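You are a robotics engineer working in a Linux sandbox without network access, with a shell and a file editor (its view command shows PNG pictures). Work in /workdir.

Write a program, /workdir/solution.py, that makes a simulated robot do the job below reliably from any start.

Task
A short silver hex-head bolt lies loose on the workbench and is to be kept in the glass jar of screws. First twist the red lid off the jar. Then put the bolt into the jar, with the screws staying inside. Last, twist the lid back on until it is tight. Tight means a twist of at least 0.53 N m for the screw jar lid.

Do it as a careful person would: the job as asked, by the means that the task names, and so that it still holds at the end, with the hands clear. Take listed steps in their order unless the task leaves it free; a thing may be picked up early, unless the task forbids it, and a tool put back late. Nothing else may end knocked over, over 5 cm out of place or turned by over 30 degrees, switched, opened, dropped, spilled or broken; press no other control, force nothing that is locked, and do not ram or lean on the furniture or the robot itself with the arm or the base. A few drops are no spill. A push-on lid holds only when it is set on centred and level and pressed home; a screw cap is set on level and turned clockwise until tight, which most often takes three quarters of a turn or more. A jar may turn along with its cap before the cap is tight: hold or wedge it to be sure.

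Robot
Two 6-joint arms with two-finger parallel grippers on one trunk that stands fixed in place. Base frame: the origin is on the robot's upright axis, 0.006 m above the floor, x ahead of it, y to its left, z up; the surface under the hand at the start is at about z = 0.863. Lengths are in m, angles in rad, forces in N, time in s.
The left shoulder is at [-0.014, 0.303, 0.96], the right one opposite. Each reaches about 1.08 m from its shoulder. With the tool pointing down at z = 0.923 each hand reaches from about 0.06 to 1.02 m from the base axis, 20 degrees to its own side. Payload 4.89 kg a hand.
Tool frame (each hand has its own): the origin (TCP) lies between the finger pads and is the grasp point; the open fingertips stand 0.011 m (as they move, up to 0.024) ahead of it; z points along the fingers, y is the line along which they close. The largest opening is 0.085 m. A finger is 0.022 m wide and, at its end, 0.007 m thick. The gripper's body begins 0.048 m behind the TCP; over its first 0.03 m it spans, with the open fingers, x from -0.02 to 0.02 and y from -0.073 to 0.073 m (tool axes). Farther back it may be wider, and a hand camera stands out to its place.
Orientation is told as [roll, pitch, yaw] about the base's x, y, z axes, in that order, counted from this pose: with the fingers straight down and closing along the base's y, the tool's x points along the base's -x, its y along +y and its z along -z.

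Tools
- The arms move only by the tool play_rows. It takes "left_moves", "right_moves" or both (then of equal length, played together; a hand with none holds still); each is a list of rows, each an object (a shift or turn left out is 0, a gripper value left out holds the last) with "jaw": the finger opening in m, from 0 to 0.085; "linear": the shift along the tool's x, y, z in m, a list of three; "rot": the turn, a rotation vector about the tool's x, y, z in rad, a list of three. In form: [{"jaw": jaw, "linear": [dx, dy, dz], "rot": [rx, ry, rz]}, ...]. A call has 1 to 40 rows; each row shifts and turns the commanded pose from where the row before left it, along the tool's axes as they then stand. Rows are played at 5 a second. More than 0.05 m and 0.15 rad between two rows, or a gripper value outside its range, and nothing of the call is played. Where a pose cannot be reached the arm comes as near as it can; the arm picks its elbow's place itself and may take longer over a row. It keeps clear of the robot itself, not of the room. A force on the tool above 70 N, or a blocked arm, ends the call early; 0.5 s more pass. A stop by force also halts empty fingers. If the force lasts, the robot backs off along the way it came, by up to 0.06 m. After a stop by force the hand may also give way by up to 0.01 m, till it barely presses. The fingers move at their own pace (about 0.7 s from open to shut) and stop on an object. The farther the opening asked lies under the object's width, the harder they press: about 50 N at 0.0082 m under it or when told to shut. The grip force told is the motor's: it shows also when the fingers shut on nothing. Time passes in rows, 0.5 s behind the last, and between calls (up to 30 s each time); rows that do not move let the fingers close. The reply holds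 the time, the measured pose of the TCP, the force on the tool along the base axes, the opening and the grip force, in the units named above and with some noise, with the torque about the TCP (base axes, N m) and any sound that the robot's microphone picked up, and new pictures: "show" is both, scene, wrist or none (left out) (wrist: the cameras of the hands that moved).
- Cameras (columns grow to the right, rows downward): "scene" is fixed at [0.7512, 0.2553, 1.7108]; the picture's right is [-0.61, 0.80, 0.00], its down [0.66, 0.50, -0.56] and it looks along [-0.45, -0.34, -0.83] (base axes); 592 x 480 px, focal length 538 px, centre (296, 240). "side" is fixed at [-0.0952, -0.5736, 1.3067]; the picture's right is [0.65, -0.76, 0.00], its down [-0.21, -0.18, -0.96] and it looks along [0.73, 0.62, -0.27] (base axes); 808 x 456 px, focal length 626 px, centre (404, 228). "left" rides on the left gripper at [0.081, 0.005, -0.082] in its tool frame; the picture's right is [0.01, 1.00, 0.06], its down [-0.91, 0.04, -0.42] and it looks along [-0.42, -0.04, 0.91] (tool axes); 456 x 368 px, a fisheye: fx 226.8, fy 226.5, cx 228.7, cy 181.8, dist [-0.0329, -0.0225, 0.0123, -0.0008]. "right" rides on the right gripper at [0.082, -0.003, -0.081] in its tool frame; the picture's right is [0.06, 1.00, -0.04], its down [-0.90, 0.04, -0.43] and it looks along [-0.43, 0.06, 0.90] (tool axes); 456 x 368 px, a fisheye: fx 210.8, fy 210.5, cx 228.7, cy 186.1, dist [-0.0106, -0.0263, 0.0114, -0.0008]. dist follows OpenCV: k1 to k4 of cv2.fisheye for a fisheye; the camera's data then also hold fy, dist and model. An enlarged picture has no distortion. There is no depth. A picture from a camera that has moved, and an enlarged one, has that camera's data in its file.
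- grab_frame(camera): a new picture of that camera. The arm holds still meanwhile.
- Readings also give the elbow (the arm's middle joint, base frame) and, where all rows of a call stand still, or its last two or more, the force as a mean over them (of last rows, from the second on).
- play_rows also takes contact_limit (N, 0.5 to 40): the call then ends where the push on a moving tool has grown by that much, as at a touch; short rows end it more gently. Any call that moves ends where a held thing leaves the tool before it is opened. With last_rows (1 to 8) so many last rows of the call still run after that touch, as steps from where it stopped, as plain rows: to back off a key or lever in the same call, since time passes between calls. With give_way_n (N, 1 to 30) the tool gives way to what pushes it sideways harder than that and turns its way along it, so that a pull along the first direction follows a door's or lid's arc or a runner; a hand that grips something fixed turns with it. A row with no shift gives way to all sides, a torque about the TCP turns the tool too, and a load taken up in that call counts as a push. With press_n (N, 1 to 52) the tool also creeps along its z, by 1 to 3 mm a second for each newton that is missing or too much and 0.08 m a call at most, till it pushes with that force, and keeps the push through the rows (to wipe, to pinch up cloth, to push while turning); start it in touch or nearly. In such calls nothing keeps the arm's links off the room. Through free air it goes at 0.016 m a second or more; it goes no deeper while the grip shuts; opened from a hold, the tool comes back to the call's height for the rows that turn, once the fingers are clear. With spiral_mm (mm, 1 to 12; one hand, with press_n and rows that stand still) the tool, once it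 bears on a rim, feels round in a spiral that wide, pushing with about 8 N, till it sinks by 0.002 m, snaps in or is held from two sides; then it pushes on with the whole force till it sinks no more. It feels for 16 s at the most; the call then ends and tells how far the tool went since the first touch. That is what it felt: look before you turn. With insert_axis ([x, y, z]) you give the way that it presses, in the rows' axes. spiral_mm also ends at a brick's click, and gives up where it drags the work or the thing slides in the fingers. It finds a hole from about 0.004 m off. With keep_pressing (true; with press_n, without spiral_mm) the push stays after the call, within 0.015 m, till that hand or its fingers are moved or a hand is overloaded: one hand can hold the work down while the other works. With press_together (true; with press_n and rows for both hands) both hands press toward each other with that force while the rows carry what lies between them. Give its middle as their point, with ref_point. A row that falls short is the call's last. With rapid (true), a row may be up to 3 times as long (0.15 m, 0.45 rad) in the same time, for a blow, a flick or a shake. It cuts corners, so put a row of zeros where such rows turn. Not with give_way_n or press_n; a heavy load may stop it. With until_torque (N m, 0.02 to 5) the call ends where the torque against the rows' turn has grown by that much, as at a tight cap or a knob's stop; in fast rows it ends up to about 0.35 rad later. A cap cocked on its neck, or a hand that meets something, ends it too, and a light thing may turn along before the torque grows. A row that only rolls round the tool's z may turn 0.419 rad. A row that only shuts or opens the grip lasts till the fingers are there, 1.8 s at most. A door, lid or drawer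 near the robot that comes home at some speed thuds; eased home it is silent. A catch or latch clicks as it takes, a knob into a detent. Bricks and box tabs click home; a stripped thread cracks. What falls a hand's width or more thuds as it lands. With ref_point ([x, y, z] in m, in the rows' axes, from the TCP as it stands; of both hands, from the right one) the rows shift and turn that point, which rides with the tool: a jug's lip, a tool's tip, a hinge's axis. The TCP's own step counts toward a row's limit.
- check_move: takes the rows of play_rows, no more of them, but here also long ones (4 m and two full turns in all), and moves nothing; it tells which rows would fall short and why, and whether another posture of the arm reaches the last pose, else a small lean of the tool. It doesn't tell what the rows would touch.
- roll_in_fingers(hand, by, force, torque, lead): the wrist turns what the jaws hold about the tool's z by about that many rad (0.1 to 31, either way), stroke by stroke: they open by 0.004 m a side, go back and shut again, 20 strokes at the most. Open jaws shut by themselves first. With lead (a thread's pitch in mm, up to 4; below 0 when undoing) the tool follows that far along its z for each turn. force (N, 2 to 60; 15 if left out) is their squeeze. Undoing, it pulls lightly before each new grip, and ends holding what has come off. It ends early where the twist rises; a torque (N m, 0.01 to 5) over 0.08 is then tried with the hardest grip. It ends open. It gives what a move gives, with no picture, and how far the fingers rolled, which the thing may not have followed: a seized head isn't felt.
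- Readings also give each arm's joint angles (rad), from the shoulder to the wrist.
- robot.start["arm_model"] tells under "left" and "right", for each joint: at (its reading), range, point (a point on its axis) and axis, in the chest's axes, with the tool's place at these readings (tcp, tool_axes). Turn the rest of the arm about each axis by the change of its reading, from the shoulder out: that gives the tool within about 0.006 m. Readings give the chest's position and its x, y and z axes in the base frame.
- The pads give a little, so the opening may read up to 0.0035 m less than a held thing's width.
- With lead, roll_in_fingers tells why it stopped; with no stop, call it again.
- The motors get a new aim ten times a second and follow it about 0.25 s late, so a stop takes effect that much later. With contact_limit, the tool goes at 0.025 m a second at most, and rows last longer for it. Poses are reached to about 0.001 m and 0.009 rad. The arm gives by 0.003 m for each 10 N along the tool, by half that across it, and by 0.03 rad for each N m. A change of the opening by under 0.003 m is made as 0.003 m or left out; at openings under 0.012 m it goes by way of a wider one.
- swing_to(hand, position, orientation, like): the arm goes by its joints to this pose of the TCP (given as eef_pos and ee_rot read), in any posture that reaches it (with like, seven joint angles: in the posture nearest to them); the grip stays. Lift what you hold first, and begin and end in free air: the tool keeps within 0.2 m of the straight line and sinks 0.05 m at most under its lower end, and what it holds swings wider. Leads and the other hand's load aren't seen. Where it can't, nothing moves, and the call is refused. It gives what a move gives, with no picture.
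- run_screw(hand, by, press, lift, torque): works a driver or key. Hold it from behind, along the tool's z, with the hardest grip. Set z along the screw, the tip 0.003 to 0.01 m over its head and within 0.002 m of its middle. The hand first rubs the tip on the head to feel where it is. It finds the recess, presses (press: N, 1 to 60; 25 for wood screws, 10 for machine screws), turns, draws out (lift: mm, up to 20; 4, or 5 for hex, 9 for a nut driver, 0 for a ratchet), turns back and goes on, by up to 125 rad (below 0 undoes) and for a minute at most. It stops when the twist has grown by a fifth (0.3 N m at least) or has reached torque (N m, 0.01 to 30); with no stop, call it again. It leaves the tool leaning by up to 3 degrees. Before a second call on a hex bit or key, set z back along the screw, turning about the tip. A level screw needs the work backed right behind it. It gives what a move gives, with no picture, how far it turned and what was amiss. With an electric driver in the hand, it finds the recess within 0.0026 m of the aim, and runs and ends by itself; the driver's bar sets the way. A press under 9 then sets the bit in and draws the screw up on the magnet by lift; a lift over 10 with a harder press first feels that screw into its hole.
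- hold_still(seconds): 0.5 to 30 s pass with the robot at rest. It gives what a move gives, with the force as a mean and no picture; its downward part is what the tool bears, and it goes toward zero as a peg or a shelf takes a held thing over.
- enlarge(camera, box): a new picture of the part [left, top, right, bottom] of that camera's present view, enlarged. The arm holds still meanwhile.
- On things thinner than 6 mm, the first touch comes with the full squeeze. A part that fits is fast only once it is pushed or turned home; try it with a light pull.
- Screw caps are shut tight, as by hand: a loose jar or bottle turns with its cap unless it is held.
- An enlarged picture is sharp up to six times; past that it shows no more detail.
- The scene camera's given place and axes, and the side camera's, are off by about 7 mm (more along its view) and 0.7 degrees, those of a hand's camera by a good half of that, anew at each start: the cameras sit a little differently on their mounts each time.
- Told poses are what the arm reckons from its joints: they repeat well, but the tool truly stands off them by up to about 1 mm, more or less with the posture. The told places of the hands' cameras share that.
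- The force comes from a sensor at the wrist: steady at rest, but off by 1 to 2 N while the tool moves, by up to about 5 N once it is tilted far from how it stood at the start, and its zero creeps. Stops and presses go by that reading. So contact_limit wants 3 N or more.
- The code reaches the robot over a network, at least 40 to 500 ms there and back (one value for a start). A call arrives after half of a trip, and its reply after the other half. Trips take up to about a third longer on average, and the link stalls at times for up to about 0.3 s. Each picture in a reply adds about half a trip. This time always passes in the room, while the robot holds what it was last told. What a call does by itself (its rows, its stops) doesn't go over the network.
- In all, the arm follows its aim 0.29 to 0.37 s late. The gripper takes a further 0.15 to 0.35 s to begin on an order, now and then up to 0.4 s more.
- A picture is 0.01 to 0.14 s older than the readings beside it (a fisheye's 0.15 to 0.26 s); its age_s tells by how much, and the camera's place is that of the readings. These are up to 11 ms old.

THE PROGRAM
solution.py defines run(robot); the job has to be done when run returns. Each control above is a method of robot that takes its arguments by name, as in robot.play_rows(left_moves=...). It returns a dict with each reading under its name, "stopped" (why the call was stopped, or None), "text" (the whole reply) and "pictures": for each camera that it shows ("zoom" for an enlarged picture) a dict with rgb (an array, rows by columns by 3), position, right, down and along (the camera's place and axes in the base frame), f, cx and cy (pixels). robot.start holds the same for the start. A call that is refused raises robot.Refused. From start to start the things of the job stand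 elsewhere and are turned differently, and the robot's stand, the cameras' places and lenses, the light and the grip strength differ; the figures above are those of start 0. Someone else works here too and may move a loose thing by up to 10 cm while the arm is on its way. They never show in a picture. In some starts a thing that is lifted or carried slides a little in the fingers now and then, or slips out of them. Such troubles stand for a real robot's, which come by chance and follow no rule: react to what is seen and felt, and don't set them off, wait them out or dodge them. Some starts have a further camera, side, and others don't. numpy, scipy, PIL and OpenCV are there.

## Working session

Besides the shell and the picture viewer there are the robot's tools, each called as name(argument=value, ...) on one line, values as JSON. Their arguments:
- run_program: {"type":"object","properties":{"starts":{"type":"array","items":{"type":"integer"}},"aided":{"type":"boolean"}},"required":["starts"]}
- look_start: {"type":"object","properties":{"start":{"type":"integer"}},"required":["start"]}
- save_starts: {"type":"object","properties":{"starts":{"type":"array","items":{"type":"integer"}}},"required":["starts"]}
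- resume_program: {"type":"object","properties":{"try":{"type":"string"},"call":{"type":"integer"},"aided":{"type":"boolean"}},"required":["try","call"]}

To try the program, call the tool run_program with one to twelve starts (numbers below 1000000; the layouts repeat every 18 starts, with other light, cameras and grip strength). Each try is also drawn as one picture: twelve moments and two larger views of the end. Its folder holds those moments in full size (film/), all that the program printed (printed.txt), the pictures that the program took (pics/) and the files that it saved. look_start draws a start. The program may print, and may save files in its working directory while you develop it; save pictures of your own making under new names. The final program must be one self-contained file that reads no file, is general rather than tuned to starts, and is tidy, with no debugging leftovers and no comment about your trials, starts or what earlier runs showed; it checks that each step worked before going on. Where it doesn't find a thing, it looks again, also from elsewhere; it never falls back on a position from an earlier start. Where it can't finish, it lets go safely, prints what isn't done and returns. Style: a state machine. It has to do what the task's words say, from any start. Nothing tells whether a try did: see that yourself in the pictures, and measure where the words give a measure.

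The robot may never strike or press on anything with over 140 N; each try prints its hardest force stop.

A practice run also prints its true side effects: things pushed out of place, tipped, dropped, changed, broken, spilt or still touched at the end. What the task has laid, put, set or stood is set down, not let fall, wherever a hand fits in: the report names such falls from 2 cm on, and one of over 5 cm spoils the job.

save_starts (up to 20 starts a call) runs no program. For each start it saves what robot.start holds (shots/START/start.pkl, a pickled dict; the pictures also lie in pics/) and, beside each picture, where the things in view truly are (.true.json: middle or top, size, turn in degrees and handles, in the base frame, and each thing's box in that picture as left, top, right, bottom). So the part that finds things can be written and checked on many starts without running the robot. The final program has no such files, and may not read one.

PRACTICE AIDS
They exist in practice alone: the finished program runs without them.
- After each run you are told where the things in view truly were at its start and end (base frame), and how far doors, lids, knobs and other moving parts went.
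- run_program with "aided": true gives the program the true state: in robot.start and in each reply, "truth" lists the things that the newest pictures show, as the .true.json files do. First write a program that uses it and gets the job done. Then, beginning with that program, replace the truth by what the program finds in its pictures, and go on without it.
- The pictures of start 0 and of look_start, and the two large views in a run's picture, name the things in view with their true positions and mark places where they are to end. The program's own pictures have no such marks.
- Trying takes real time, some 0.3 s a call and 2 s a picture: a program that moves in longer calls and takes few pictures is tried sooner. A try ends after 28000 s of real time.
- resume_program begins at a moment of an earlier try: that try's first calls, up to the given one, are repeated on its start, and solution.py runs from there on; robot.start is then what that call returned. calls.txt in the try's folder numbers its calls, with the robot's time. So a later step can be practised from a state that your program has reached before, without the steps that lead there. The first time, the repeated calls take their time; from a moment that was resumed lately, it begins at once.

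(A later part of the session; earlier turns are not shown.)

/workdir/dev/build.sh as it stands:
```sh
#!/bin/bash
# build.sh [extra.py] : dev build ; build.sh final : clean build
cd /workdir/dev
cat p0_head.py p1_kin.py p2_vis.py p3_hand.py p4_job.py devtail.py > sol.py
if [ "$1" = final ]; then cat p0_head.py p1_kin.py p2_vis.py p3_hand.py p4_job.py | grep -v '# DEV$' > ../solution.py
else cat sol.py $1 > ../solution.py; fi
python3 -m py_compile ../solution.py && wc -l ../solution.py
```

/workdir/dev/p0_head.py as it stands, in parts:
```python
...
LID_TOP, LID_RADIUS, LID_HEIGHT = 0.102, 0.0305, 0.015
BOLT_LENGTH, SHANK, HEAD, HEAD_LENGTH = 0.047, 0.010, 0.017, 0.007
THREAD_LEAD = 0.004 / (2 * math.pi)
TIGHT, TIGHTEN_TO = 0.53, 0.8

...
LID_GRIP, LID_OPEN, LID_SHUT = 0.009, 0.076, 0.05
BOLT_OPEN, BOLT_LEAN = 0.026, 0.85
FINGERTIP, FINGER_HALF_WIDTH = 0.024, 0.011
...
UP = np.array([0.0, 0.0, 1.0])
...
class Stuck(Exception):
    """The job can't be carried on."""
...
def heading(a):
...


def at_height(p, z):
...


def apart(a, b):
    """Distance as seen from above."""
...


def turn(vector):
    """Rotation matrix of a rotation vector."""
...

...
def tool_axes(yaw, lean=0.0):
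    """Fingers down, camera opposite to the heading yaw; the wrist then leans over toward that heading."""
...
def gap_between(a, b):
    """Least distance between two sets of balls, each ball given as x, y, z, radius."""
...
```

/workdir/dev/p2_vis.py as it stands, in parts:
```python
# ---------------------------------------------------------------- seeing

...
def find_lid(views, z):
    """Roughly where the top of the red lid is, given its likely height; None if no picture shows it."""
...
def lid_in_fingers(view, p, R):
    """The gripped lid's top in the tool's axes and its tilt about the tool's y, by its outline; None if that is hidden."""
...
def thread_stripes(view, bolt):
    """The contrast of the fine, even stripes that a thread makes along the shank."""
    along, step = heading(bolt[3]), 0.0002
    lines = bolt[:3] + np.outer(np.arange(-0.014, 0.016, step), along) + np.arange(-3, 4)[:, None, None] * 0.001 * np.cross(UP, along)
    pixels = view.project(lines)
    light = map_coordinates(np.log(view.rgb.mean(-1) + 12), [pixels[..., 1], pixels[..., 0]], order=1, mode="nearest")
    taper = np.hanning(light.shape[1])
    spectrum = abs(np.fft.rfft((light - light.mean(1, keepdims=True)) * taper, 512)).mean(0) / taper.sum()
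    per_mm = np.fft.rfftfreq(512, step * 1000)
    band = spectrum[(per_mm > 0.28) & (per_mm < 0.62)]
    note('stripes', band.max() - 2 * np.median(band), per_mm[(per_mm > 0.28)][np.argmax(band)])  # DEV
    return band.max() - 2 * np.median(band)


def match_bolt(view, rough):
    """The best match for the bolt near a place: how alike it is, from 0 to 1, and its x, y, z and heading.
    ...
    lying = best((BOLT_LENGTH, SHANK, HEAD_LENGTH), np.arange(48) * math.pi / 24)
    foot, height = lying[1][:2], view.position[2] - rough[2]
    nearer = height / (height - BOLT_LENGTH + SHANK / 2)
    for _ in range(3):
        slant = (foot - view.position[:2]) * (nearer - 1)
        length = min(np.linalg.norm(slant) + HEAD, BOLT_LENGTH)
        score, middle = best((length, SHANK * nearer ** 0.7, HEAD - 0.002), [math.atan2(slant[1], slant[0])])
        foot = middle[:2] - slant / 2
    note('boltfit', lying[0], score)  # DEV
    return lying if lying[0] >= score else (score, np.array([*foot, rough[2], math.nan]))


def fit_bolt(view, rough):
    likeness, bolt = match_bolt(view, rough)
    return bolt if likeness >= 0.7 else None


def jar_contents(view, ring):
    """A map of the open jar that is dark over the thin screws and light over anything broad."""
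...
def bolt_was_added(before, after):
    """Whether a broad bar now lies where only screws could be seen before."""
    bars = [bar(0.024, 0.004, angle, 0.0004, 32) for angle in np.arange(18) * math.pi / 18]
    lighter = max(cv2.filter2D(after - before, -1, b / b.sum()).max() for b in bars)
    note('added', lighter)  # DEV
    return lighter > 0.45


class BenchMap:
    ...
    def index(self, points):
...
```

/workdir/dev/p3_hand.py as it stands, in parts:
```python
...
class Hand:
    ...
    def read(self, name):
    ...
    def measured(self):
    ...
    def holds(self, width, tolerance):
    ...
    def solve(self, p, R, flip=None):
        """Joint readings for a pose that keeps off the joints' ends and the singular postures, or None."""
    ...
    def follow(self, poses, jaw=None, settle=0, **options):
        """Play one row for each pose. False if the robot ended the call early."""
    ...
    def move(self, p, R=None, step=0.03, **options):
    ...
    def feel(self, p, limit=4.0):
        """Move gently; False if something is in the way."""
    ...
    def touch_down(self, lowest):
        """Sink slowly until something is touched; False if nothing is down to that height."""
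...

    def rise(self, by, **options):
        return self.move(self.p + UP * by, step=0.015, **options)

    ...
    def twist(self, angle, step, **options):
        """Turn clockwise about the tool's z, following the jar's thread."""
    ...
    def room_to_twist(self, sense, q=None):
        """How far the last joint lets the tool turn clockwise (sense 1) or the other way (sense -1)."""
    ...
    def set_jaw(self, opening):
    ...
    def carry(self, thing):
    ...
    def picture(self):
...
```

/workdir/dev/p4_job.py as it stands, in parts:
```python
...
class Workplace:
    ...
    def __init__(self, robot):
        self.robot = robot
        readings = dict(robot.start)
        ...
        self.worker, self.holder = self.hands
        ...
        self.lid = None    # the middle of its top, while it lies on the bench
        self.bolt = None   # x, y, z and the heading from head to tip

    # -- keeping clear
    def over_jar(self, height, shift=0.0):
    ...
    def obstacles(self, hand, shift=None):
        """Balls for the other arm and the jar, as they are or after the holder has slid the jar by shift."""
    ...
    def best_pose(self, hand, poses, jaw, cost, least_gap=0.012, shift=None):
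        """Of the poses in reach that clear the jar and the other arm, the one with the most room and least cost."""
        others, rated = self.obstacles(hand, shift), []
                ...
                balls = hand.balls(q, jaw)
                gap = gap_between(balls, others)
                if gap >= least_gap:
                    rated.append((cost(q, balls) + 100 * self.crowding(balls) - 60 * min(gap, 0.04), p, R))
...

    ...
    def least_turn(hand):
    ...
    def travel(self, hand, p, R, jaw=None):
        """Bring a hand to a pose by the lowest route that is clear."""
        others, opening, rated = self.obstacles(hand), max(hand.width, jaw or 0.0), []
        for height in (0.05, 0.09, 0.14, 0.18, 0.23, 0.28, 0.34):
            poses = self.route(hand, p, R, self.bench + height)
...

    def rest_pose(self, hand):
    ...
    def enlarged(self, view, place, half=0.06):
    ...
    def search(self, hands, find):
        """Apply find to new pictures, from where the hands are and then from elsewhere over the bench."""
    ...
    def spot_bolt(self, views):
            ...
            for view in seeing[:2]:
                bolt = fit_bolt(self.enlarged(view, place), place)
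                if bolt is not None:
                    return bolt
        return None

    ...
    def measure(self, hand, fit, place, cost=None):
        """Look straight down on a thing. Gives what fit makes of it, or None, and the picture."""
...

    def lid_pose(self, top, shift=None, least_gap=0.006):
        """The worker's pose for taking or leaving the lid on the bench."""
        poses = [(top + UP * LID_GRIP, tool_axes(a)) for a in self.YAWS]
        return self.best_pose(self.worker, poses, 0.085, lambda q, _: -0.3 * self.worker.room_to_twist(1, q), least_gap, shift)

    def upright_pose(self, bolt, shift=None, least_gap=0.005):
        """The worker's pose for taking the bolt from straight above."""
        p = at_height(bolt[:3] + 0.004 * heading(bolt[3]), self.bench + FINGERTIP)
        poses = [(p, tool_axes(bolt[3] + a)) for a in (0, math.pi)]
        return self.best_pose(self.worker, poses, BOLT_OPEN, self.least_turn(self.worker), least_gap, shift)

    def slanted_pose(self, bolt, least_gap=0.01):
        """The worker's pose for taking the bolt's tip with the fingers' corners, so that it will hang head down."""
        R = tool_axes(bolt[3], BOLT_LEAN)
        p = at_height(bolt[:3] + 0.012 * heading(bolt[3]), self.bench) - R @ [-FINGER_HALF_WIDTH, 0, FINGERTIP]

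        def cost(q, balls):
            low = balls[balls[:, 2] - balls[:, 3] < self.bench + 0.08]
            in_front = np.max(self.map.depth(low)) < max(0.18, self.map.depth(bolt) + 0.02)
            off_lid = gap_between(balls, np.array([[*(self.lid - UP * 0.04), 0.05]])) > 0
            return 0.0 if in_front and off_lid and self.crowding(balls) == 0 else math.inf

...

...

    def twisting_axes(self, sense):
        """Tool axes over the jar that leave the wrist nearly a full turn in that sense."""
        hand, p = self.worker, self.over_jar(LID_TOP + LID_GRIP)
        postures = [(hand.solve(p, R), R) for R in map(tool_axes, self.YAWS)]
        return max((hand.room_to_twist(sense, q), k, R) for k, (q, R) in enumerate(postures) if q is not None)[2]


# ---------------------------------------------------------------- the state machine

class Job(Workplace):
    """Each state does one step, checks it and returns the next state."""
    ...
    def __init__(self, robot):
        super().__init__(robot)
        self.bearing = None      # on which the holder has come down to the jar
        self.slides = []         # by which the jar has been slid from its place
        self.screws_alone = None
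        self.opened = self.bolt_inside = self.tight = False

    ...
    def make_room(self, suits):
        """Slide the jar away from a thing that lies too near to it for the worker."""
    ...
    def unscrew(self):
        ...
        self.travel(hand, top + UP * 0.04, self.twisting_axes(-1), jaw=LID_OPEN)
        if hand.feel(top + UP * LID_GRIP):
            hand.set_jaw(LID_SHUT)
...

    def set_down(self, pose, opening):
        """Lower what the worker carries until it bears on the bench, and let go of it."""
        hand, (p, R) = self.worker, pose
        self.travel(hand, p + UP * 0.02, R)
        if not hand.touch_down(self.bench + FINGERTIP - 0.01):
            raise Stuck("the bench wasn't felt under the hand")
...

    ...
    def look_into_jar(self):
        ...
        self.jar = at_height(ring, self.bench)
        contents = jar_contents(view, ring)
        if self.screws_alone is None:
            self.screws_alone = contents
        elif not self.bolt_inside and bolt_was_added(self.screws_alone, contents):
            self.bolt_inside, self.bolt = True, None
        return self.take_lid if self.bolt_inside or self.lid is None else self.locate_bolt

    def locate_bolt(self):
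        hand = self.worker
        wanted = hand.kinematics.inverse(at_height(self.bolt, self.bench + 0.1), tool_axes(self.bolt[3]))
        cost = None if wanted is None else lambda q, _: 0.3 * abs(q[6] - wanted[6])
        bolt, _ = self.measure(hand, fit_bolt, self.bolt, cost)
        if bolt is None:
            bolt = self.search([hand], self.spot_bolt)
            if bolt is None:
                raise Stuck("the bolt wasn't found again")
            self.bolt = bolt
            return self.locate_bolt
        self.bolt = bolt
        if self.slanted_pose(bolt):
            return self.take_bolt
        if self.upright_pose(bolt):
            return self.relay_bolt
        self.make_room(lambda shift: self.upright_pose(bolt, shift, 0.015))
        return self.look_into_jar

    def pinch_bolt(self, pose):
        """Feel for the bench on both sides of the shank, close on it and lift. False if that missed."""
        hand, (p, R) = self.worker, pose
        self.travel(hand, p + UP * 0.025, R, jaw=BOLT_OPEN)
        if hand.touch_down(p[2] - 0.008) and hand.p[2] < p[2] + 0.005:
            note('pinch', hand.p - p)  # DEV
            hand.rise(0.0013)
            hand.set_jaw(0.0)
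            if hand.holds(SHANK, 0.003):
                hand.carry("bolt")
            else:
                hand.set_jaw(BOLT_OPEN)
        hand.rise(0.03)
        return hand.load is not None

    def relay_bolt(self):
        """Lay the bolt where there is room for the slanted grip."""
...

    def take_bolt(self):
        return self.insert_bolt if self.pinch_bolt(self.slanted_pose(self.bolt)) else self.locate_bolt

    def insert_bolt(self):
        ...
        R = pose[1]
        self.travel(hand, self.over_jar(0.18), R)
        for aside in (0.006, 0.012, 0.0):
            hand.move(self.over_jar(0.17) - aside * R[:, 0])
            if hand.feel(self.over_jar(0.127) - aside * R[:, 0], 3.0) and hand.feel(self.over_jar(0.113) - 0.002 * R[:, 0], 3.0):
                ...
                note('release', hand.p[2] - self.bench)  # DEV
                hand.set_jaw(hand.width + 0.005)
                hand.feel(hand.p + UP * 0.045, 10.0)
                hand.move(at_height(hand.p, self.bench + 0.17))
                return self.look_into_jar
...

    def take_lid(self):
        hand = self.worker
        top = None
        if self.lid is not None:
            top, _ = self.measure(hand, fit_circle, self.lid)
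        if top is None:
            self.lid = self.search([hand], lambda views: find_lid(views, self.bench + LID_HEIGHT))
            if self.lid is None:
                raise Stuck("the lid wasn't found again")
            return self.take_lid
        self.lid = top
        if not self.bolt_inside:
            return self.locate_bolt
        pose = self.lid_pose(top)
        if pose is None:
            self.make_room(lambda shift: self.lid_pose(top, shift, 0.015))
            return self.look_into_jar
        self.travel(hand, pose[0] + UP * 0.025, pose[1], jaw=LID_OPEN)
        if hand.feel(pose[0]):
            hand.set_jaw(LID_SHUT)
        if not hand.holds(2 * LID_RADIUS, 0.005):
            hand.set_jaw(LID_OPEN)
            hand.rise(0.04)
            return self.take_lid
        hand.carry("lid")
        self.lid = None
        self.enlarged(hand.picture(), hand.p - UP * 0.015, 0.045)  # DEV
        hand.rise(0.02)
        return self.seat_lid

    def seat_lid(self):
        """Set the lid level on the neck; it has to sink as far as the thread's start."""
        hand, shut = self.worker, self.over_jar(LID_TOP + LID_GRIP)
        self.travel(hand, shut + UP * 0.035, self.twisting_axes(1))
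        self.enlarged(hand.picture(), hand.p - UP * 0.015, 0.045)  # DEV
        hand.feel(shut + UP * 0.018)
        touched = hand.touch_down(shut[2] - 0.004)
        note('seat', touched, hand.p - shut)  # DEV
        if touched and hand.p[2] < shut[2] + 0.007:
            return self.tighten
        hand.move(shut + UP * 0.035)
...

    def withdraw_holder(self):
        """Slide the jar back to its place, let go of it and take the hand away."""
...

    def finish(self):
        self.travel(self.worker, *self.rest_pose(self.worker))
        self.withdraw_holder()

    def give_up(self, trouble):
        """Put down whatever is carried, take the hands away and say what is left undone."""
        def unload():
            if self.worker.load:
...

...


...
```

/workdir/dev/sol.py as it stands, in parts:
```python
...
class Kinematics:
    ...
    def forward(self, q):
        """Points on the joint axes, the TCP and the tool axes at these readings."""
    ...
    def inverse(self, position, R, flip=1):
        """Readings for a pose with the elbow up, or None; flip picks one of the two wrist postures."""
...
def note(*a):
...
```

```bash
cd /workdir/dev && cat > ed.py <<'E'
class F:
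    def __init__(s,p): s.p=p; s.t=open(p).read()
    def rep(s,a,b):
        assert s.t.count(a)==1,(s.t.count(a),a); s.t=s.t.replace(a,b)
    def span(s,a,b,new):
        assert s.t.count(a)==1,(s.t.count(a),a); i=s.t.index(a); j=s.t.index(b,i+1); s.t=s.t[:i]+new+s.t[j:]
    def save(s): open(s.p,'w').write(s.t)
E
python3 - <<'E'
from ed import F
f=F('p0_head.py'); f.rep("TIGHT, TIGHTEN_TO = 0.53, 0.8","TIGHT, TIGHTEN_TO = 0.53, 1.0"); f.save()
f=F('p2_vis.py')
f.rep("""    note('stripes', band.max() - 2 * np.median(band), per_mm[(per_mm > 0.28)][np.argmax(band)])  # DEV
""","")
f.rep("""    note('boltfit', lying[0], score)  # DEV
    return lying if lying[0] >= score else (score, np.array([*foot, rough[2], math.nan]))
""","""    smooth = 1 - np.clip(thread_stripes(view, lying[1]) / 0.008, 0, 1)
    note('boltfit', lying[0], smooth, score)  # DEV
    return max((lying[0] - 0.12 * smooth, lying[1]), (score - 0.08, np.array([*foot, rough[2], math.nan])), key=lambda m: m[0])
""")
f.rep("likeness >= 0.7 else","likeness >= 0.66 else")
f.rep("def fit_bolt(view, rough):","""def stands(bolt):
    return math.isnan(bolt[3])


def fit_bolt(view, rough):""")
f.rep("return lighter > 0.45","return lighter > 0.5")
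f.save()

f=F('p3_hand.py')
f.rep('''    def rise(self, by''','''    def feel_round(self):
        """Bearing lightly on a rim, feel round in a spiral for the place where the load sinks."""
        self.follow([(self.p, self.R)], settle=2, press_n=6.0, spiral_mm=6.0, insert_axis=(-UP @ self.R).tolist())
        self.p, self.R = self.measured()

    def rise(self, by''')
f.save()

f=F('p4_job.py')
f.rep("""        self.bolt = None   # x, y, z and the heading from head to tip
""","""        self.bolt = None   # x, y, z and the heading from head to tip, while it is on the bench
        self.no_bolt_at = []
""")
f.rep("""                gap = gap_between(balls, others)
                if gap >= least_gap:""","""                gap = min(gap_between(balls + [0, 0, up, 0], others) for up in (0.0, 0.02, 0.04, 0.07, 0.1))
                if gap >= least_gap:""")
f.rep('''"""Of the poses in reach that clear the jar and the other arm, the one with the most room and least cost."""''',
      '''"""Of the poses that the hand can come down to past the jar and the other arm, the roomiest and cheapest."""''')
f.rep("""        others, opening, rated = self.obstacles(hand), max(hand.width, jaw or 0.0), []
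""","""        if jaw is not None and jaw < hand.width - 0.012:
            hand.set_jaw(jaw)
        others, opening, rated = self.obstacles(hand), jaw or hand.width, []
""")
f.rep("""                bolt = fit_bolt(self.enlarged(view, place), place)
                if bolt is not None:
                    return bolt
""","""                likeness, bolt = match_bolt(self.enlarged(view, place), place)
                if likeness > (0.76 if any(apart(bolt, empty) < 0.02 for empty in self.no_bolt_at) else 0.68):
                    return bolt
""")
f.span("    def lid_pose(","    def slanted_pose(",'''    def lid_pose(self, top, shift=None, least_gap=0.006):
        """The worker's pose for taking or leaving the lid on the bench, with a free view of it if that can be."""
        hand, others = self.worker, self.obstacles(self.worker, shift)

        def cost(q, _):
            _, p, R = hand.kinematics.forward(q)
            sight = np.array([[*(p + R @ hand.camera * 0.6), 0.015]])
            return -0.3 * hand.room_to_twist(1, q) - 100 * min(gap_between(sight, others), 0.02)

        return self.best_pose(hand, [(top + UP * LID_GRIP, tool_axes(a)) for a in self.YAWS], 0.085, cost, least_gap, shift)

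    def upright_pose(self, bolt, shift=None, least_gap=0.005):
        """The worker's pose for taking the bolt from straight above."""
        if stands(bolt):
            p, yaws = at_height(bolt, self.bench + BOLT_LENGTH - 0.013 + FINGERTIP), self.YAWS
        else:
            p, yaws = at_height(bolt[:3] + 0.004 * heading(bolt[3]), self.bench + FINGERTIP), (bolt[3], bolt[3] + math.pi)
        return self.best_pose(self.worker, [(p, tool_axes(a)) for a in yaws], BOLT_OPEN, self.least_turn(self.worker), least_gap, shift)

''')
f.span("    def twisting_axes(","# ------",'''    def twisting_axes(self, sense):
        """Tool axes over the jar that leave the wrist nearly a full turn in that sense."""
        hand, p = self.worker, self.over_jar(LID_TOP + LID_GRIP)
        reached = [R for R in map(tool_axes, self.YAWS) if hand.solve(p, R) is not None]
        if not reached:
            raise Stuck("the jar's lid is out of reach")
        return min(reached, key=lambda R: abs(hand.room_to_twist(-sense, hand.solve(p, R)) - 0.3))


''')
f.rep("""        self.screws_alone = None
""","""        self.screws_alone = None  # how the open jar looks without the bolt
        self.bolt_let_go = False
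        self.lid_as_taken = None  # how the lid sat in the fingers before it was lifted
        self.turned = 0.0         # how far the lid has been screwed on
""")
f.rep("self.bearing = None      # on","self.bearing = None       # on"); f.rep("self.slides = []         # by","self.slides = []          # by")
f.rep("""        self.travel(hand, p + UP * 0.02, R)
        if not hand.touch_down(""","""        self.travel(hand, p + UP * 0.025, R)
        if not hand.touch_down(""")
f.span("        contents = jar_contents(view, ring)","    def relay_bolt",'''        contents = jar_contents(view, ring)
        if not self.bolt_let_go:
            self.screws_alone = contents
        elif bolt_was_added(self.screws_alone, contents):
            self.bolt_inside, self.bolt = True, None
        self.bolt_let_go = False
        return self.take_lid if self.bolt is None else self.locate_bolt

    def locate_bolt(self):
        """Measure how the bolt lies and choose the way to take it."""
        hand = self.worker
        wanted = hand.kinematics.inverse(at_height(self.bolt, self.bench + 0.1), tool_axes(np.nan_to_num(self.bolt[3])))
        bolt, _ = self.measure(hand, fit_bolt, self.bolt, None if wanted is None else lambda q, _: 0.3 * abs(q[6] - wanted[6]))
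        if bolt is None:
            self.no_bolt_at.append(self.bolt)
            self.bolt = self.search([hand], self.spot_bolt)
            return self.look_into_jar if self.bolt is None else self.locate_bolt
        self.bolt = bolt
        if not stands(bolt) and self.slanted_pose(bolt):
            return self.take_bolt
        if self.upright_pose(bolt):
            return self.take_bolt if stands(bolt) else self.relay_bolt
        self.make_room(lambda shift: self.upright_pose(bolt, shift, 0.015))
        return self.look_into_jar

    def pinch_bolt(self, pose):
        """Feel down on both sides of the shank, close on it and lift. False if that missed."""
        hand, (p, R) = self.worker, pose
        self.travel(hand, p + UP * 0.05, R, jaw=BOLT_OPEN)
        if hand.feel(p + UP * 0.015):
            hand.touch_down(p[2] - (0.0 if stands(self.bolt) else 0.008))
        note('pinch', hand.p - p)  # DEV
        hand.rise(0.0013)
        hand.set_jaw(0.0)
        if hand.holds(SHANK, 0.003):
            hand.carry("bolt")
        else:
            hand.set_jaw(BOLT_OPEN)
        hand.rise(0.03)
        return hand.load is not None

''')
f.rep("""        return self.insert_bolt if self.pinch_bolt(self.slanted_pose(self.bolt)) else self.locate_bolt
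""","""        pose = self.upright_pose(self.bolt) if stands(self.bolt) else self.slanted_pose(self.bolt)
        return self.insert_bolt if self.pinch_bolt(pose) else self.locate_bolt
""")
f.rep("""                hand.set_jaw(hand.width + 0.005)
""","""                hand.set_jaw(hand.width + 0.005)
                self.bolt_let_go = True
""")
f.rep("        self.travel(hand, self.over_jar(0.18), R)\n","        self.travel(hand, self.over_jar(0.18), R)\n        self.enlarged(hand.picture(), hand.p - UP * 0.035, 0.045)  # DEV\n")
f.span("    def take_lid(self):","    def withdraw_holder",'''    def take_lid(self):
        hand = self.worker
        top, _ = self.measure(hand, fit_circle, self.lid)
        if top is None:
            return self.seek_lid
        self.lid = top
        pose = self.lid_pose(top)
        if pose is None:
            self.make_room(lambda shift: self.lid_pose(top, shift, 0.015))
            return self.look_into_jar
        self.travel(hand, pose[0] + UP * 0.04, pose[1], jaw=LID_OPEN)
        if not self.grip_lid(top):
            return self.take_lid
        hand.carry("lid")
        self.lid, self.lid_as_taken = None, self.lid_in_hand()
        hand.rise(0.02)
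        return self.seat_lid

    def seek_lid(self):
        """The lid isn't where it was: it may have fallen back on the jar, or lie anywhere on the bench."""
        hand = self.worker
        top, view = self.measure(hand, fit_circle, self.over_jar(LID_TOP + 0.007))
        if top is not None and find_lid([view], top[2]) is not None:
            return self.unscrew
        self.lid = self.search([hand], lambda views: find_lid(views, self.bench + LID_HEIGHT))
        if self.lid is None:
            raise Stuck("the lid wasn't found again")
        return self.look_into_jar

    def lid_in_hand(self):
        hand = self.worker
        return lid_in_fingers(self.enlarged(hand.picture(), hand.p + hand.R[:, 2] * 0.015, 0.05), *hand.measured())

    def seat_lid(self):
        """Set the lid level on the neck, however it has slid in the fingers; it has to sink to the thread's start."""
        hand, shut, level = self.worker, self.over_jar(LID_TOP), self.twisting_axes(1)
        self.travel(hand, shut + UP * 0.05, level)
        now = self.lid_in_hand()
        slid = np.zeros(4) if now is None or self.lid_as_taken is None else now - self.lid_as_taken
        note('slid', slid)  # DEV
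        if np.any(abs(slid) > [0.012, 0.004, 0.015, 0.3]):
            return self.park_lid
        top, R = np.array([slid[0], 0.0, slid[2] + LID_GRIP]), level @ turn([0, -slid[3] * (abs(slid[3]) > 0.03), 0])

        def height():
            return (hand.p + hand.R @ top - shut)[2]

        hand.move(shut + UP * 0.025 - R @ top, R, step=0.01, settle=1)
        hand.touch_down(hand.p[2] - 0.03)
        note('seat', height())  # DEV
        if height() > 0.006:
            hand.feel_round()
            note('seat', height())  # DEV
        if not -0.003 < height() < 0.007:
            hand.move(at_height(hand.p, shut[2] + 0.05), step=0.01)
            return self.park_lid
        seated = hand.p + hand.R @ top
        hand.set_jaw(LID_OPEN)
        hand.move(at_height(seated, shut[2] + 0.0025 + LID_GRIP), level, settle=1)
        self.turned = 0.0
        return self.tighten

    def tighten(self):
        """Run the lid down its thread, then add twist in small steps until it is well past tight or the grip gives."""
        hand = self.worker
        idle, room, twists, home = hand.read("ft_torque")[2], hand.room_to_twist(1), [0.0], False
        hand.set_jaw(LID_SHUT)
        if not hand.holds(2 * LID_RADIUS, 0.005):
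            self.leave_lid()
            return self.seek_lid
        hand.rise(-0.001)
        while not home and hand.room_to_twist(1) > 0.15:
            if twists[-1] < 0.1:
                hand.twist(hand.room_to_twist(1) - 0.1, 0.03, until_torque=0.2)
            hand.twist(0.015, 0.015, settle=2)
            twists.append(hand.read("ft_torque")[2] - idle)
            gives = len(twists) > 16 and max(twists[-16:]) < max(twists[:-16]) + 0.02
            home = twists[-1] >= TIGHTEN_TO or (gives and max(twists) > TIGHT)
        self.turned += room - hand.room_to_twist(1)
        note('twist', max(twists), len(twists), self.turned, np.round(twists, 2))  # DEV
        if home or self.turned > 10:
            self.leave_lid()
            # A lid that jams early is cocked; one that never tightens has missed the thread.
            self.tight = home and self.turned > 2.5
            return self.finish if self.tight else self.unscrew
        hand.set_jaw(LID_OPEN)
        hand.move(at_height(hand.p, self.bench + LID_TOP + LID_GRIP), hand.R @ turn([0, 0, -3.0]))
        return self.tighten

    def recover(self):
        """Something fell from the worker's fingers: let it come to rest, then find out where."""
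        hand = self.worker
        fallen, hand.load = hand.load, None
        hand.rise(0.06, settle=5)
        hand.set_jaw(BOLT_OPEN)
        if fallen == "lid":
            return self.seek_lid
        self.bolt, self.bolt_let_go = np.array([*hand.p[:2], *self.bolt[2:]]), True
        return self.look_into_jar

''')
f.span("        if hand.feel(top + UP * LID_GRIP):","    def set_down",'''        if self.grip_lid(top):
            hand.twist(-0.3, 0.03)
            hand.twist(0.15 - hand.room_to_twist(-1), 0.14)
            if hand.feel(hand.p + UP * 0.025, 6.0) and hand.holds(2 * LID_RADIUS, 0.005):
                hand.carry("lid")
                self.opened = True
                return self.park_lid
            self.leave_lid()
        return self.unscrew

    def grip_lid(self, top):
        """Feel down round the lid and close on it. If that fails the hand goes up again, empty."""
        hand = self.worker
        if hand.feel(top + UP * LID_GRIP):
            hand.set_jaw(LID_SHUT)
            if hand.holds(2 * LID_RADIUS, 0.005):
                return True
        self.leave_lid()
        return False

    def leave_lid(self):
        self.worker.set_jaw(LID_OPEN)
        self.worker.rise(0.04)

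''')
f.span("    def finish(self):","    def give_up",'''    def finish(self):
        if not self.bolt_inside:
            raise Stuck("the bolt was seen neither in the jar nor on the bench")
        self.travel(self.worker, *self.rest_pose(self.worker))
        self.withdraw_holder()

''')
f.save()
E
./build.sh; cd ..; python3 - <<'E'
s=open('sm.py').read()
a=s.index("'tw',tw"); b=s.index(",*ev")
s=s[:a]+"""'tw',[' '.join(y[:4] for y in x.split()[:3]) for x in tw],'seat',[round(float(x)*1000,1) for x in g('seat')],'slid',[x for x in [np.round(np.array(x.strip('[]').split(),float)*1000).astype(int).tolist() for x in g('slid')] if max(map(abs,x[:3]))>1 or abs(x[3])>25],'add',[x[:4] for x in g('added')]"""+s[b:]
open('sm.py','w').write(s)
E
```

```text
1391 ../solution.py
```

run_program(starts=[2,7,13,14,15,16,17,18,19,20,21,23], aided=true)

```text
start 2: the program ran to its end; ended at 272 s after 115 calls; force stops 0; side effects: none; picture: runs/013_start2/film.png
truly, at the start (base frame, m): screw jar middle [0.501, 0.032, 0.92], turned 70.0 degrees; short hex bolt middle [0.677, 0.156, 0.88], turned 160.0 degrees; screw jar lid middle [0.501, 0.032, 0.965], turned 70.0 degrees
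truly, at the end (base frame, m): screw jar middle [0.502, 0.032, 0.92], turned 68.0 degrees; short hex bolt middle [0.496, 0.04, 0.911], turned 137.0 degrees; screw jar lid middle [0.502, 0.032, 0.965], turned 117.0 degrees; beech block middle [0.806, 0.039, 0.891], turned 10.0 degrees; oak block middle [0.815, -0.05, 0.891], turned 8.0 degrees
truly, parts that move: joiner bench bit drawer slides from 0 (shut) to 336 (open) mm: 0 at the start, 0 to 0 on the way, 0 at the end; steel nail slides from 0 (shut) to 21 (open) mm: 0 at the start, 0 to 0 on the way, 0 at the end; copper nail slides from 0 (shut) to 21 (open) mm: 0 at the start, 0 to 0 on the way, 0 at the end; walnut peg slides from 0 (shut) to 21 (open) mm: 0 at the start, 0 to 0 on the way, 0 at the end; joiner bench marking drawer slides from 0 (shut) to 336 (open) mm: 0 at the start, 0 to 0 on the way, 0 at the end
Done: the bolt is in the jar and the lid is tight.

start 7: the program ran to its end; ended at 236 s after 114 calls; force stops 0; side effects: none; picture: runs/013_start7/film.png
truly, at the start (base frame, m): screw jar middle [0.613, 0.095, 0.922], turned 22.0 degrees; short hex bolt middle [0.642, 0.176, 0.881], turned 143.0 degrees; copper nail middle [0.79, 0.334, 0.936], slid to 0.0 (shut 0.0, open 0.021); screw jar lid middle [0.613, 0.095, 0.967], turned 22.0 degrees; steel nail middle [0.798, 0.265, 0.936], slid to 0.0 (shut 0.0, open 0.021); nailing block middle [0.794, 0.3, 0.898], turned 96.0 degrees; bench brush middle [0.526, 0.625, 0.897], turned 31.0 degrees; hinge board middle [0.764, 0.59, 0.897], turned 96.0 degrees
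truly, at the end (base frame, m): screw jar middle [0.613, 0.095, 0.922], turned 21.0 degrees; short hex bolt middle [0.612, 0.103, 0.908], turned 124.0 degrees; screw jar lid middle [0.613, 0.095, 0.967], turned 81.0 degrees; steel nail middle [0.798, 0.265, 0.936], slid to 0.0 (shut 0.0, open 0.021); beech block middle [0.815, -0.1, 0.893], turned 10.0 degrees; joiner mallet middle [0.89, 0.004, 0.988], turned 1.0 degrees; nailing block middle [0.794, 0.3, 0.898], turned 96.0 degrees; copper nail middle [0.79, 0.334, 0.936], slid to 0.0 (shut 0.0, open 0.021); cross-pein hammer middle [0.942, 0.149, 0.885], turned -171.0 degrees; oak block middle [0.824, -0.19, 0.893], turned 8.0 degrees
truly, parts that move: copper nail slides from 0 (shut) to 21 (open) mm: 0 at the start, 0 to 0 on the way, 0 at the end; steel nail slides from 0 (shut) to 21 (open) mm: 0 at the start, 0 to 0 on the way, 0 at the end; joiner bench bit drawer slides from 0 (shut) to 336 (open) mm: 0 at the start, 0 to 0 on the way, 0 at the end; small wedge drawer slides from 0 (shut) to 115 (open) mm: 0 at the start, 0 to 0 on the way, 0 at the end; walnut peg slides from 0 (shut) to 21 (open) mm: 0 at the start, 0 to 0 on the way, 0 at the end; small jig knob drawer slides from 0 (shut) to 115 (open) mm: 0 at the start, 0 to 0 on the way, 0 at the end; zinc hinge screw head turns from 0 (shut) to 2880 (open) degrees: 0 at the start, 0 to 0 on the way, 0 at the end
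Done: the bolt is in the jar and the lid is tight.

start 13: the program ran to its end; ended at 311 s after 126 calls; force stops 0; side effects: none; picture: runs/013_start13/film.png
truly, at the start (base frame, m): screw jar middle [0.619, -0.341, 0.918], turned 129.0 degrees; short hex bolt middle [0.534, 0.265, 0.877], turned -81.0 degrees; screw jar lid middle [0.619, -0.341, 0.963], turned 129.0 degrees
truly, at the end (base frame, m): screw jar middle [0.619, -0.339, 0.918], turned 120.0 degrees; short hex bolt middle [0.617, -0.348, 0.904], turned -76.0 degrees; screw jar lid middle [0.619, -0.339, 0.963], turned -134.0 degrees; cork sanding block middle [0.76, -0.442, 0.885], turned 10.0 degrees; pine block middle [0.8, -0.342, 0.889], turned -6.0 degrees; oak block middle [0.8, -0.252, 0.889], turned 1.0 degrees; cordless screwdriver bit middle [0.883, -0.513, 1.034], turned to -0.0 degrees (shut 0.0, open 360.0); beech block middle [0.8, -0.162, 0.889], turned 4.0 degrees
truly, parts that move: cordless screwdriver bit turns from 0 (shut) to 360 (open) degrees: -0 at the start, -0 to -0 on the way, -0 at the end; joiner bench bit drawer slides from 0 (shut) to 336 (open) mm: 0 at the start, 0 to 0 on the way, 0 at the end; joiner bench marking drawer slides from 0 (shut) to 336 (open) mm: 0 at the start, 0 to 0 on the way, 0 at the end; steel nail slides from 0 (shut) to 21 (open) mm: 0 at the start, 0 to 0 on the way, 0 at the end; walnut peg slides from 0 (shut) to 21 (open) mm: 0 at the start, 0 to 0 on the way, 0 at the end
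Done: the bolt is in the jar and the lid is tight.

start 14: the program ran to its end; ended at 273 s after 126 calls; force stops 0; side effects: none; picture: runs/013_start14/film.png
truly, at the start (base frame, m): screw jar middle [0.51, 0.02, 0.927], turned 69.0 degrees; short hex bolt middle [0.487, 0.269, 0.886], turned -173.0 degrees; screw jar lid middle [0.51, 0.02, 0.972], turned 69.0 degrees
truly, at the end (base frame, m): screw jar middle [0.51, 0.019, 0.927], turned 68.0 degrees; short hex bolt middle [0.511, 0.012, 0.911], turned -82.0 degrees; screw jar lid middle [0.51, 0.019, 0.972], turned 117.0 degrees; beech block middle [0.79, -0.068, 0.898], turned 7.0 degrees; oak block middle [0.795, -0.158, 0.898], turned 5.0 degrees
truly, parts that move: joiner bench bit drawer slides from 0 (shut) to 336 (open) mm: 0 at the start, 0 to 0 on the way, 0 at the end; steel nail slides from 0 (shut) to 21 (open) mm: 0 at the start, 0 to 0 on the way, 0 at the end; copper nail slides from 0 (shut) to 21 (open) mm: 0 at the start, 0 to 0 on the way, 0 at the end; joiner bench marking drawer slides from 0 (shut) to 336 (open) mm: 0 at the start, 0 to 0 on the way, 0 at the end
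Done: the bolt is in the jar and the lid is tight.

start 15: the program ran to its end; ended at 310 s after 141 calls; force stops 0; side effects: none; picture: runs/013_start15/film.png
truly, at the start (base frame, m): screw jar middle [0.502, -0.105, 0.926], turned -56.0 degrees; short hex bolt middle [0.558, -0.004, 0.885], turned 56.0 degrees; screw jar lid middle [0.502, -0.105, 0.971], turned -56.0 degrees
truly, at the end (base frame, m): screw jar middle [0.502, -0.105, 0.926], turned -56.0 degrees; short hex bolt middle [0.503, -0.096, 0.913], turned 107.0 degrees; screw jar lid middle [0.502, -0.105, 0.971], turned 3.0 degrees; beech block middle [0.805, -0.171, 0.897], turned 4.0 degrees
truly, parts that move: steel nail slides from 0 (shut) to 21 (open) mm: 0 at the start, 0 to 0 on the way, 0 at the end; joiner bench bit drawer slides from 0 (shut) to 336 (open) mm: 0 at the start, 0 to 0 on the way, 0 at the end; copper nail slides from 0 (shut) to 21 (open) mm: 0 at the start, 0 to 0 on the way, 0 at the end; joiner bench marking drawer slides from 0 (shut) to 336 (open) mm: 0 at the start, 0 to 0 on the way, 0 at the end; walnut peg slides from 0 (shut) to 21 (open) mm: 0 at the start, 0 to 0 on the way, 0 at the end
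Done: the bolt is in the jar and the lid is tight.

start 16: the program ran to its end; ended at 264 s after 110 calls; force stops 0; side effects: none; picture: runs/013_start16/film.png
truly, at the start (base frame, m): screw jar middle [0.56, -0.172, 0.923], turned -73.0 degrees; short hex bolt middle [0.562, 0.063, 0.882], turned 147.0 degrees; screw jar lid middle [0.56, -0.172, 0.968], turned -73.0 degrees
truly, at the end (base frame, m): screw jar middle [0.56, -0.172, 0.923], turned -72.0 degrees; short hex bolt middle [0.558, -0.164, 0.907], turned 119.0 degrees; screw jar lid middle [0.56, -0.172, 0.968], turned -22.0 degrees; beech block middle [0.689, -0.151, 0.894], turned -17.0 degrees; oak block middle [0.699, -0.252, 0.894], turned -4.0 degrees; pine block middle [0.69, -0.341, 0.894], turned -11.0 degrees; cork sanding block middle [0.641, -0.437, 0.89], turned 4.0 degrees; joiner mallet middle [0.861, -0.086, 0.902], turned 169.0 degrees; cordless screwdriver bit middle [0.757, -0.52, 1.039], turned to -0.0 degrees (shut 0.0, open 360.0)
truly, parts that move: cordless screwdriver bit turns from 0 (shut) to 360 (open) degrees: -0 at the start, -0 to -0 on the way, -0 at the end; joiner bench bit drawer slides from 0 (shut) to 336 (open) mm: 0 at the start, 0 to 0 on the way, 0 at the end; steel nail slides from 0 (shut) to 21 (open) mm: 0 at the start, 0 to 0 on the way, 0 at the end; joiner bench fixings drawer slides from 0 (shut) to 336 (open) mm: 0 at the start, 0 to 0 on the way, 0 at the end; copper nail slides from 0 (shut) to 21 (open) mm: 0 at the start, 0 to 0 on the way, 0 at the end; joiner bench marking drawer slides from 0 (shut) to 336 (open) mm: 0 at the start, 0 to 0 on the way, 0 at the end; walnut peg slides from 0 (shut) to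 21 (open) mm: 0 at the start, 0 to 0 on the way, 0 at the end
Done: the bolt is in the jar and the lid is tight.

start 17: the program ran to its end; ended at 266 s after 127 calls; force stops 0; side effects: none; picture: runs/013_start17/film.png
truly, at the start (base frame, m): screw jar middle [0.501, -0.148, 0.925], turned 141.0 degrees; short hex bolt middle [0.631, 0.212, 0.884], turned 176.0 degrees; screw jar lid middle [0.501, -0.148, 0.97], turned 141.0 degrees; cordless screwdriver bit middle [0.75, -0.429, 1.041], turned to -0.0 degrees (shut 0.0, open 360.0); cork sanding block middle [0.631, -0.35, 0.892], turned 6.0 degrees; pine block middle [0.677, -0.253, 0.896], turned -9.0 degrees; oak block middle [0.654, -0.161, 0.896], turned 2.0 degrees; steel nail middle [0.731, 0.29, 0.939], slid to 0.0 (shut 0.0, open 0.021); beech block middle [0.655, -0.072, 0.896], turned 2.0 degrees
truly, at the end (base frame, m): screw jar middle [0.501, -0.148, 0.925], turned 142.0 degrees; short hex bolt middle [0.499, -0.14, 0.912], turned 102.0 degrees; screw jar lid middle [0.501, -0.148, 0.97], turned -170.0 degrees; oak block middle [0.654, -0.161, 0.896], turned 2.0 degrees; beech block middle [0.655, -0.072, 0.896], turned 2.0 degrees; pine block middle [0.677, -0.253, 0.896], turned -9.0 degrees; cork sanding block middle [0.631, -0.35, 0.892], turned 6.0 degrees; cordless screwdriver bit middle [0.75, -0.429, 1.041], turned to -0.0 degrees (shut 0.0, open 360.0); joiner mallet middle [0.779, 0.018, 0.991], turned -9.0 degrees
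truly, parts that move: cordless screwdriver bit turns from 0 (shut) to 360 (open) degrees: -0 at the start, -0 to -0 on the way, -0 at the end; steel nail slides from 0 (shut) to 21 (open) mm: 0 at the start, 0 to 0 on the way, 0 at the end; joiner bench bit drawer slides from 0 (shut) to 336 (open) mm: 0 at the start, 0 to 0 on the way, 0 at the end; joiner bench fixings drawer slides from 0 (shut) to 336 (open) mm: 0 at the start, 0 to 0 on the way, 0 at the end; copper nail slides from 0 (shut) to 21 (open) mm: 0 at the start, 0 to 0 on the way, 0 at the end; joiner bench marking drawer slides from 0 (shut) to 336 (open) mm: 0 at the start, 0 to 0 on the way, 0 at the end; walnut peg slides from 0 (shut) to 21 (open) mm: 0 at the start, 0 to 0 on the way, 0 at the end
Done: the bolt is in the jar and the lid is tight.

start 18: the program ran to its end; ended at 166 s after 95 calls; force stops 0; side effects: none; picture: runs/013_start18/film.png
truly, at the start (base frame, m): screw jar middle [0.506, -0.189, 0.912], turned -164.0 degrees; short hex bolt middle [0.499, 0.186, 0.871], turned 39.0 degrees; cordless screwdriver bit middle [0.73, -0.431, 1.028], turned to -0.0 degrees (shut 0.0, open 360.0); screw jar lid middle [0.506, -0.189, 0.957], turned -164.0 degrees; cork sanding block middle [0.606, -0.359, 0.879], turned 10.0 degrees; pine block middle [0.646, -0.259, 0.883], turned -6.0 degrees; oak block middle [0.657, -0.169, 0.883], turned 2.0 degrees; wooden smoothing plane middle [0.666, -0.559, 0.918], turned 95.0 degrees; cordless screwdriver middle [0.84, -0.494, 0.959], turned 150.0 degrees; cordless drill bit middle [0.711, -0.702, 1.028], turned to 0.0 degrees (shut 0.0, open 360.0); beech block middle [0.646, -0.079, 0.883], turned 4.0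 degrees; panel pins box middle [0.982, -0.424, 1.234], turned -87.0 degrees; wood screws box middle [0.992, -0.316, 1.239], turned -96.0 degrees; cabinet rasp middle [0.826, -0.351, 0.876], turned 2.0 degrees
truly, at the end (base frame, m): screw jar middle [0.506, -0.189, 0.912], turned -165.0 degrees; short hex bolt middle [0.499, 0.186, 0.871], turned 39.0 degrees; screw jar lid middle [0.472, -0.304, 0.871], turned 95.0 degrees; oak block middle [0.657, -0.169, 0.883], turned 2.0 degrees; beech block middle [0.646, -0.079, 0.883], turned 4.0 degrees; pine block middle [0.646, -0.259, 0.883], turned -6.0 degrees; cork sanding block middle [0.606, -0.359, 0.879], turned 10.0 degrees; joiner mallet middle [0.791, 0.012, 0.891], turned 175.0 degrees; cordless screwdriver bit middle [0.73, -0.431, 1.028], turned to -0.0 degrees (shut 0.0, open 360.0)
truly, parts that move: cordless screwdriver bit turns from 0 (shut) to 360 (open) degrees: -0 at the start, -0 to -0 on the way, -0 at the end; cordless drill bit turns from 0 (shut) to 360 (open) degrees: 0 at the start, 0 to 0 on the way, 0 at the end; joiner bench bit drawer slides from 0 (shut) to 336 (open) mm: 0 at the start, 0 to 0 on the way, 0 at the end; cordless screwdriver trigger slides from 0 (shut) to 8 (open) mm: -0 at the start, -0 to -0 on the way, -0 at the end; joiner bench marking drawer slides from 0 (shut) to 336 (open) mm: 0 at the start, 0 to 0 on the way, 0 at the end; walnut peg slides from 0 (shut) to 21 (open) mm: 0 at the start, 0 to 0 on the way, 0 at the end; steel nail slides from 0 (shut) to 21 (open) mm: 0 at the start, 0 to 0 on the way, 0 at the end; copper nail slides from 0 (shut) to 21 (open) mm: 0 at the start, 0 to 0 on the way, 0 at the end
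While letting go: the right arm didn't get where it was sent
Stopped because the right arm didn't get where it was sent. Not done: putting the bolt in, tightening the lid.

start 19: the program ran to its end; ended at 237 s after 112 calls; force stops 0; side effects: none; picture: runs/013_start19/film.png
truly, at the start (base frame, m): screw jar middle [0.42, -0.247, 0.925], turned 34.0 degrees; short hex bolt middle [0.459, 0.03, 0.884], turned 51.0 degrees; screw jar lid middle [0.42, -0.247, 0.97], turned 34.0 degrees; cordless screwdriver bit middle [0.663, -0.482, 1.041], turned to -0.0 degrees (shut 0.0, open 360.0); beech block middle [0.611, -0.125, 0.896], turned -1.0 degrees; cork sanding block middle [0.546, -0.4, 0.892], turned 5.0 degrees; joiner mallet middle [0.764, -0.047, 0.904], turned 170.0 degrees; oak block middle [0.603, -0.215, 0.896], turned -3.0 degrees
truly, at the end (base frame, m): screw jar middle [0.42, -0.248, 0.925], turned 35.0 degrees; short hex bolt middle [0.424, -0.241, 0.906], turned 68.0 degrees; screw jar lid middle [0.42, -0.248, 0.97], turned -116.0 degrees; oak block middle [0.603, -0.215, 0.896], turned -3.0 degrees; pine block middle [0.595, -0.304, 0.896], turned -11.0 degrees; cork sanding block middle [0.546, -0.4, 0.892], turned 5.0 degrees; beech block middle [0.611, -0.125, 0.896], turned -1.0 degrees; copper nail middle [0.669, 0.307, 0.939], slid to 0.0 (shut 0.0, open 0.021); steel nail middle [0.663, 0.237, 0.939], slid to 0.0 (shut 0.0, open 0.021); cordless screwdriver bit middle [0.663, -0.482, 1.041], turned to -0.0 degrees (shut 0.0, open 360.0); nailing block middle [0.666, 0.272, 0.901], turned 85.0 degrees
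truly, parts that move: cordless screwdriver bit turns from 0 (shut) to 360 (open) degrees: -0 at the start, -0 to -0 on the way, -0 at the end; copper nail slides from 0 (shut) to 21 (open) mm: 0 at the start, 0 to 0 on the way, 0 at the end; steel nail slides from 0 (shut) to 21 (open) mm: 0 at the start, 0 to 0 on the way, 0 at the end; joiner bench bit drawer slides from 0 (shut) to 336 (open) mm: 0 at the start, 0 to 0 on the way, 0 at the end; joiner bench fixings drawer slides from 0 (shut) to 336 (open) mm: 0 at the start, 0 to 0 on the way, 0 at the end; cordless screwdriver trigger slides from 0 (shut) to 8 (open) mm: -0 at the start, -0 to -0 on the way, -0 at the end; joiner bench marking drawer slides from 0 (shut) to 336 (open) mm: 0 at the start, 0 to 0 on the way, 0 at the end
Done: the bolt is in the jar and the lid is tight.

start 20: the program ran to its end; ended at 258 s after 114 calls; force stops 0; side effects: none; picture: runs/013_start20/film.png
truly, at the start (base frame, m): screw jar middle [0.501, 0.032, 0.92], turned 70.0 degrees; short hex bolt middle [0.677, 0.156, 0.88], turned 160.0 degrees; screw jar lid middle [0.501, 0.032, 0.965], turned 70.0 degrees; steel nail middle [0.788, 0.405, 0.934], slid to 0.0 (shut 0.0, open 0.021); copper nail middle [0.781, 0.474, 0.934], slid to 0.0 (shut 0.0, open 0.021); nailing block middle [0.784, 0.439, 0.896], turned 96.0 degrees
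truly, at the end (base frame, m): screw jar middle [0.501, 0.032, 0.92], turned 67.0 degrees; short hex bolt middle [0.497, 0.04, 0.908], turned 141.0 degrees; screw jar lid middle [0.501, 0.032, 0.965], turned 117.0 degrees; beech block middle [0.806, 0.039, 0.891], turned 10.0 degrees; oak block middle [0.815, -0.05, 0.891], turned 8.0 degrees
truly, parts that move: steel nail slides from 0 (shut) to 21 (open) mm: 0 at the start, 0 to 0 on the way, 0 at the end; copper nail slides from 0 (shut) to 21 (open) mm: 0 at the start, 0 to 0 on the way, 0 at the end; joiner bench bit drawer slides from 0 (shut) to 336 (open) mm: 0 at the start, 0 to 0 on the way, 0 at the end; joiner bench marking drawer slides from 0 (shut) to 336 (open) mm: 0 at the start, 0 to 0 on the way, 0 at the end; walnut peg slides from 0 (shut) to 21 (open) mm: 0 at the start, 0 to 0 on the way, 0 at the end
Done: the bolt is in the jar and the lid is tight.

start 21: the program ran to its end; ended at 294 s after 128 calls; force stops 0; side effects: none; picture: runs/013_start21/film.png
truly, at the start (base frame, m): screw jar middle [0.487, -0.042, 0.916], turned -4.0 degrees; short hex bolt middle [0.543, 0.345, 0.876], turned 102.0 degrees; screw jar lid middle [0.487, -0.042, 0.961], turned -4.0 degrees; steel nail middle [0.735, 0.346, 0.93], slid to 0.0 (shut 0.0, open 0.021); copper nail middle [0.732, 0.416, 0.93], slid to 0.0 (shut 0.0, open 0.021); nailing block middle [0.733, 0.381, 0.892], turned 93.0 degrees; oak block middle [0.738, -0.109, 0.887], turned 4.0 degrees; beech block middle [0.733, -0.02, 0.887], turned 7.0 degrees; pine block middle [0.742, -0.199, 0.887], turned -3.0 degrees; cork sanding block middle [0.707, -0.301, 0.883], turned 13.0 degrees; joiner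 mallet middle [0.874, 0.079, 0.895], turned 178.0 degrees; cross-pein hammer middle [0.873, 0.222, 0.88], turned -174.0 degrees
truly, at the end (base frame, m): screw jar middle [0.487, -0.042, 0.916], turned -4.0 degrees; short hex bolt middle [0.493, -0.034, 0.894], turned 99.0 degrees; screw jar lid middle [0.487, -0.042, 0.961], turned 35.0 degrees; beech block middle [0.733, -0.02, 0.887], turned 7.0 degrees; oak block middle [0.738, -0.109, 0.887], turned 4.0 degrees; pine block middle [0.742, -0.199, 0.887], turned -3.0 degrees; cork sanding block middle [0.707, -0.301, 0.883], turned 13.0 degrees
truly, parts that move: steel nail slides from 0 (shut) to 21 (open) mm: 0 at the start, 0 to 0 on the way, 0 at the end; copper nail slides from 0 (shut) to 21 (open) mm: 0 at the start, 0 to 0 on the way, 0 at the end; cordless screwdriver bit turns from 0 (shut) to 360 (open) degrees: -0 at the start, -0 to -0 on the way, -0 at the end; joiner bench bit drawer slides from 0 (shut) to 336 (open) mm: 0 at the start, 0 to 0 on the way, 0 at the end; joiner bench fixings drawer slides from 0 (shut) to 336 (open) mm: 0 at the start, 0 to 0 on the way, 0 at the end; joiner bench marking drawer slides from 0 (shut) to 336 (open) mm: 0 at the start, 0 to 0 on the way, 0 at the end; zinc hinge screw head turns from 0 (shut) to 2880 (open) degrees: 0 at the start, 0 to 0 on the way, 0 at the end; zinc hinge screw slides from 0 (shut) to 16 (open) mm: 0 at the start, 0 to 0 on the way, 0 at the end
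Done: the bolt is in the jar and the lid is tight.

start 23: the program ran to its end; ended at 350 s after 147 calls; force stops 0; side effects: none; picture: runs/013_start23/film.png
truly, at the start (base frame, m): screw jar middle [0.529, 0.017, 0.917], turned -99.0 degrees; short hex bolt middle [0.534, 0.183, 0.876], turned -110.0 degrees; screw jar lid middle [0.529, 0.017, 0.962], turned -99.0 degrees
truly, at the end (base frame, m): screw jar middle [0.528, 0.017, 0.917], turned -100.0 degrees; short hex bolt middle [0.523, 0.023, 0.904], turned 127.0 degrees; screw jar lid middle [0.528, 0.017, 0.962], turned -50.0 degrees; beech block middle [0.801, -0.159, 0.888], turned 3.0 degrees
truly, parts that move: steel nail slides from 0 (shut) to 21 (open) mm: 0 at the start, 0 to 0 on the way, 0 at the end; joiner bench bit drawer slides from 0 (shut) to 336 (open) mm: 0 at the start, 0 to 0 on the way, 0 at the end; copper nail slides from 0 (shut) to 21 (open) mm: 0 at the start, 0 to 0 on the way, 0 at the end; joiner bench fixings drawer slides from 0 (shut) to 336 (open) mm: 0 at the start, 0 to 0 on the way, 0 at the end; joiner bench marking drawer slides from 0 (shut) to 336 (open) mm: 0 at the start, 0 to 0 on the way, 0 at the end
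Done: the bolt is in the jar and the lid is tight.
```

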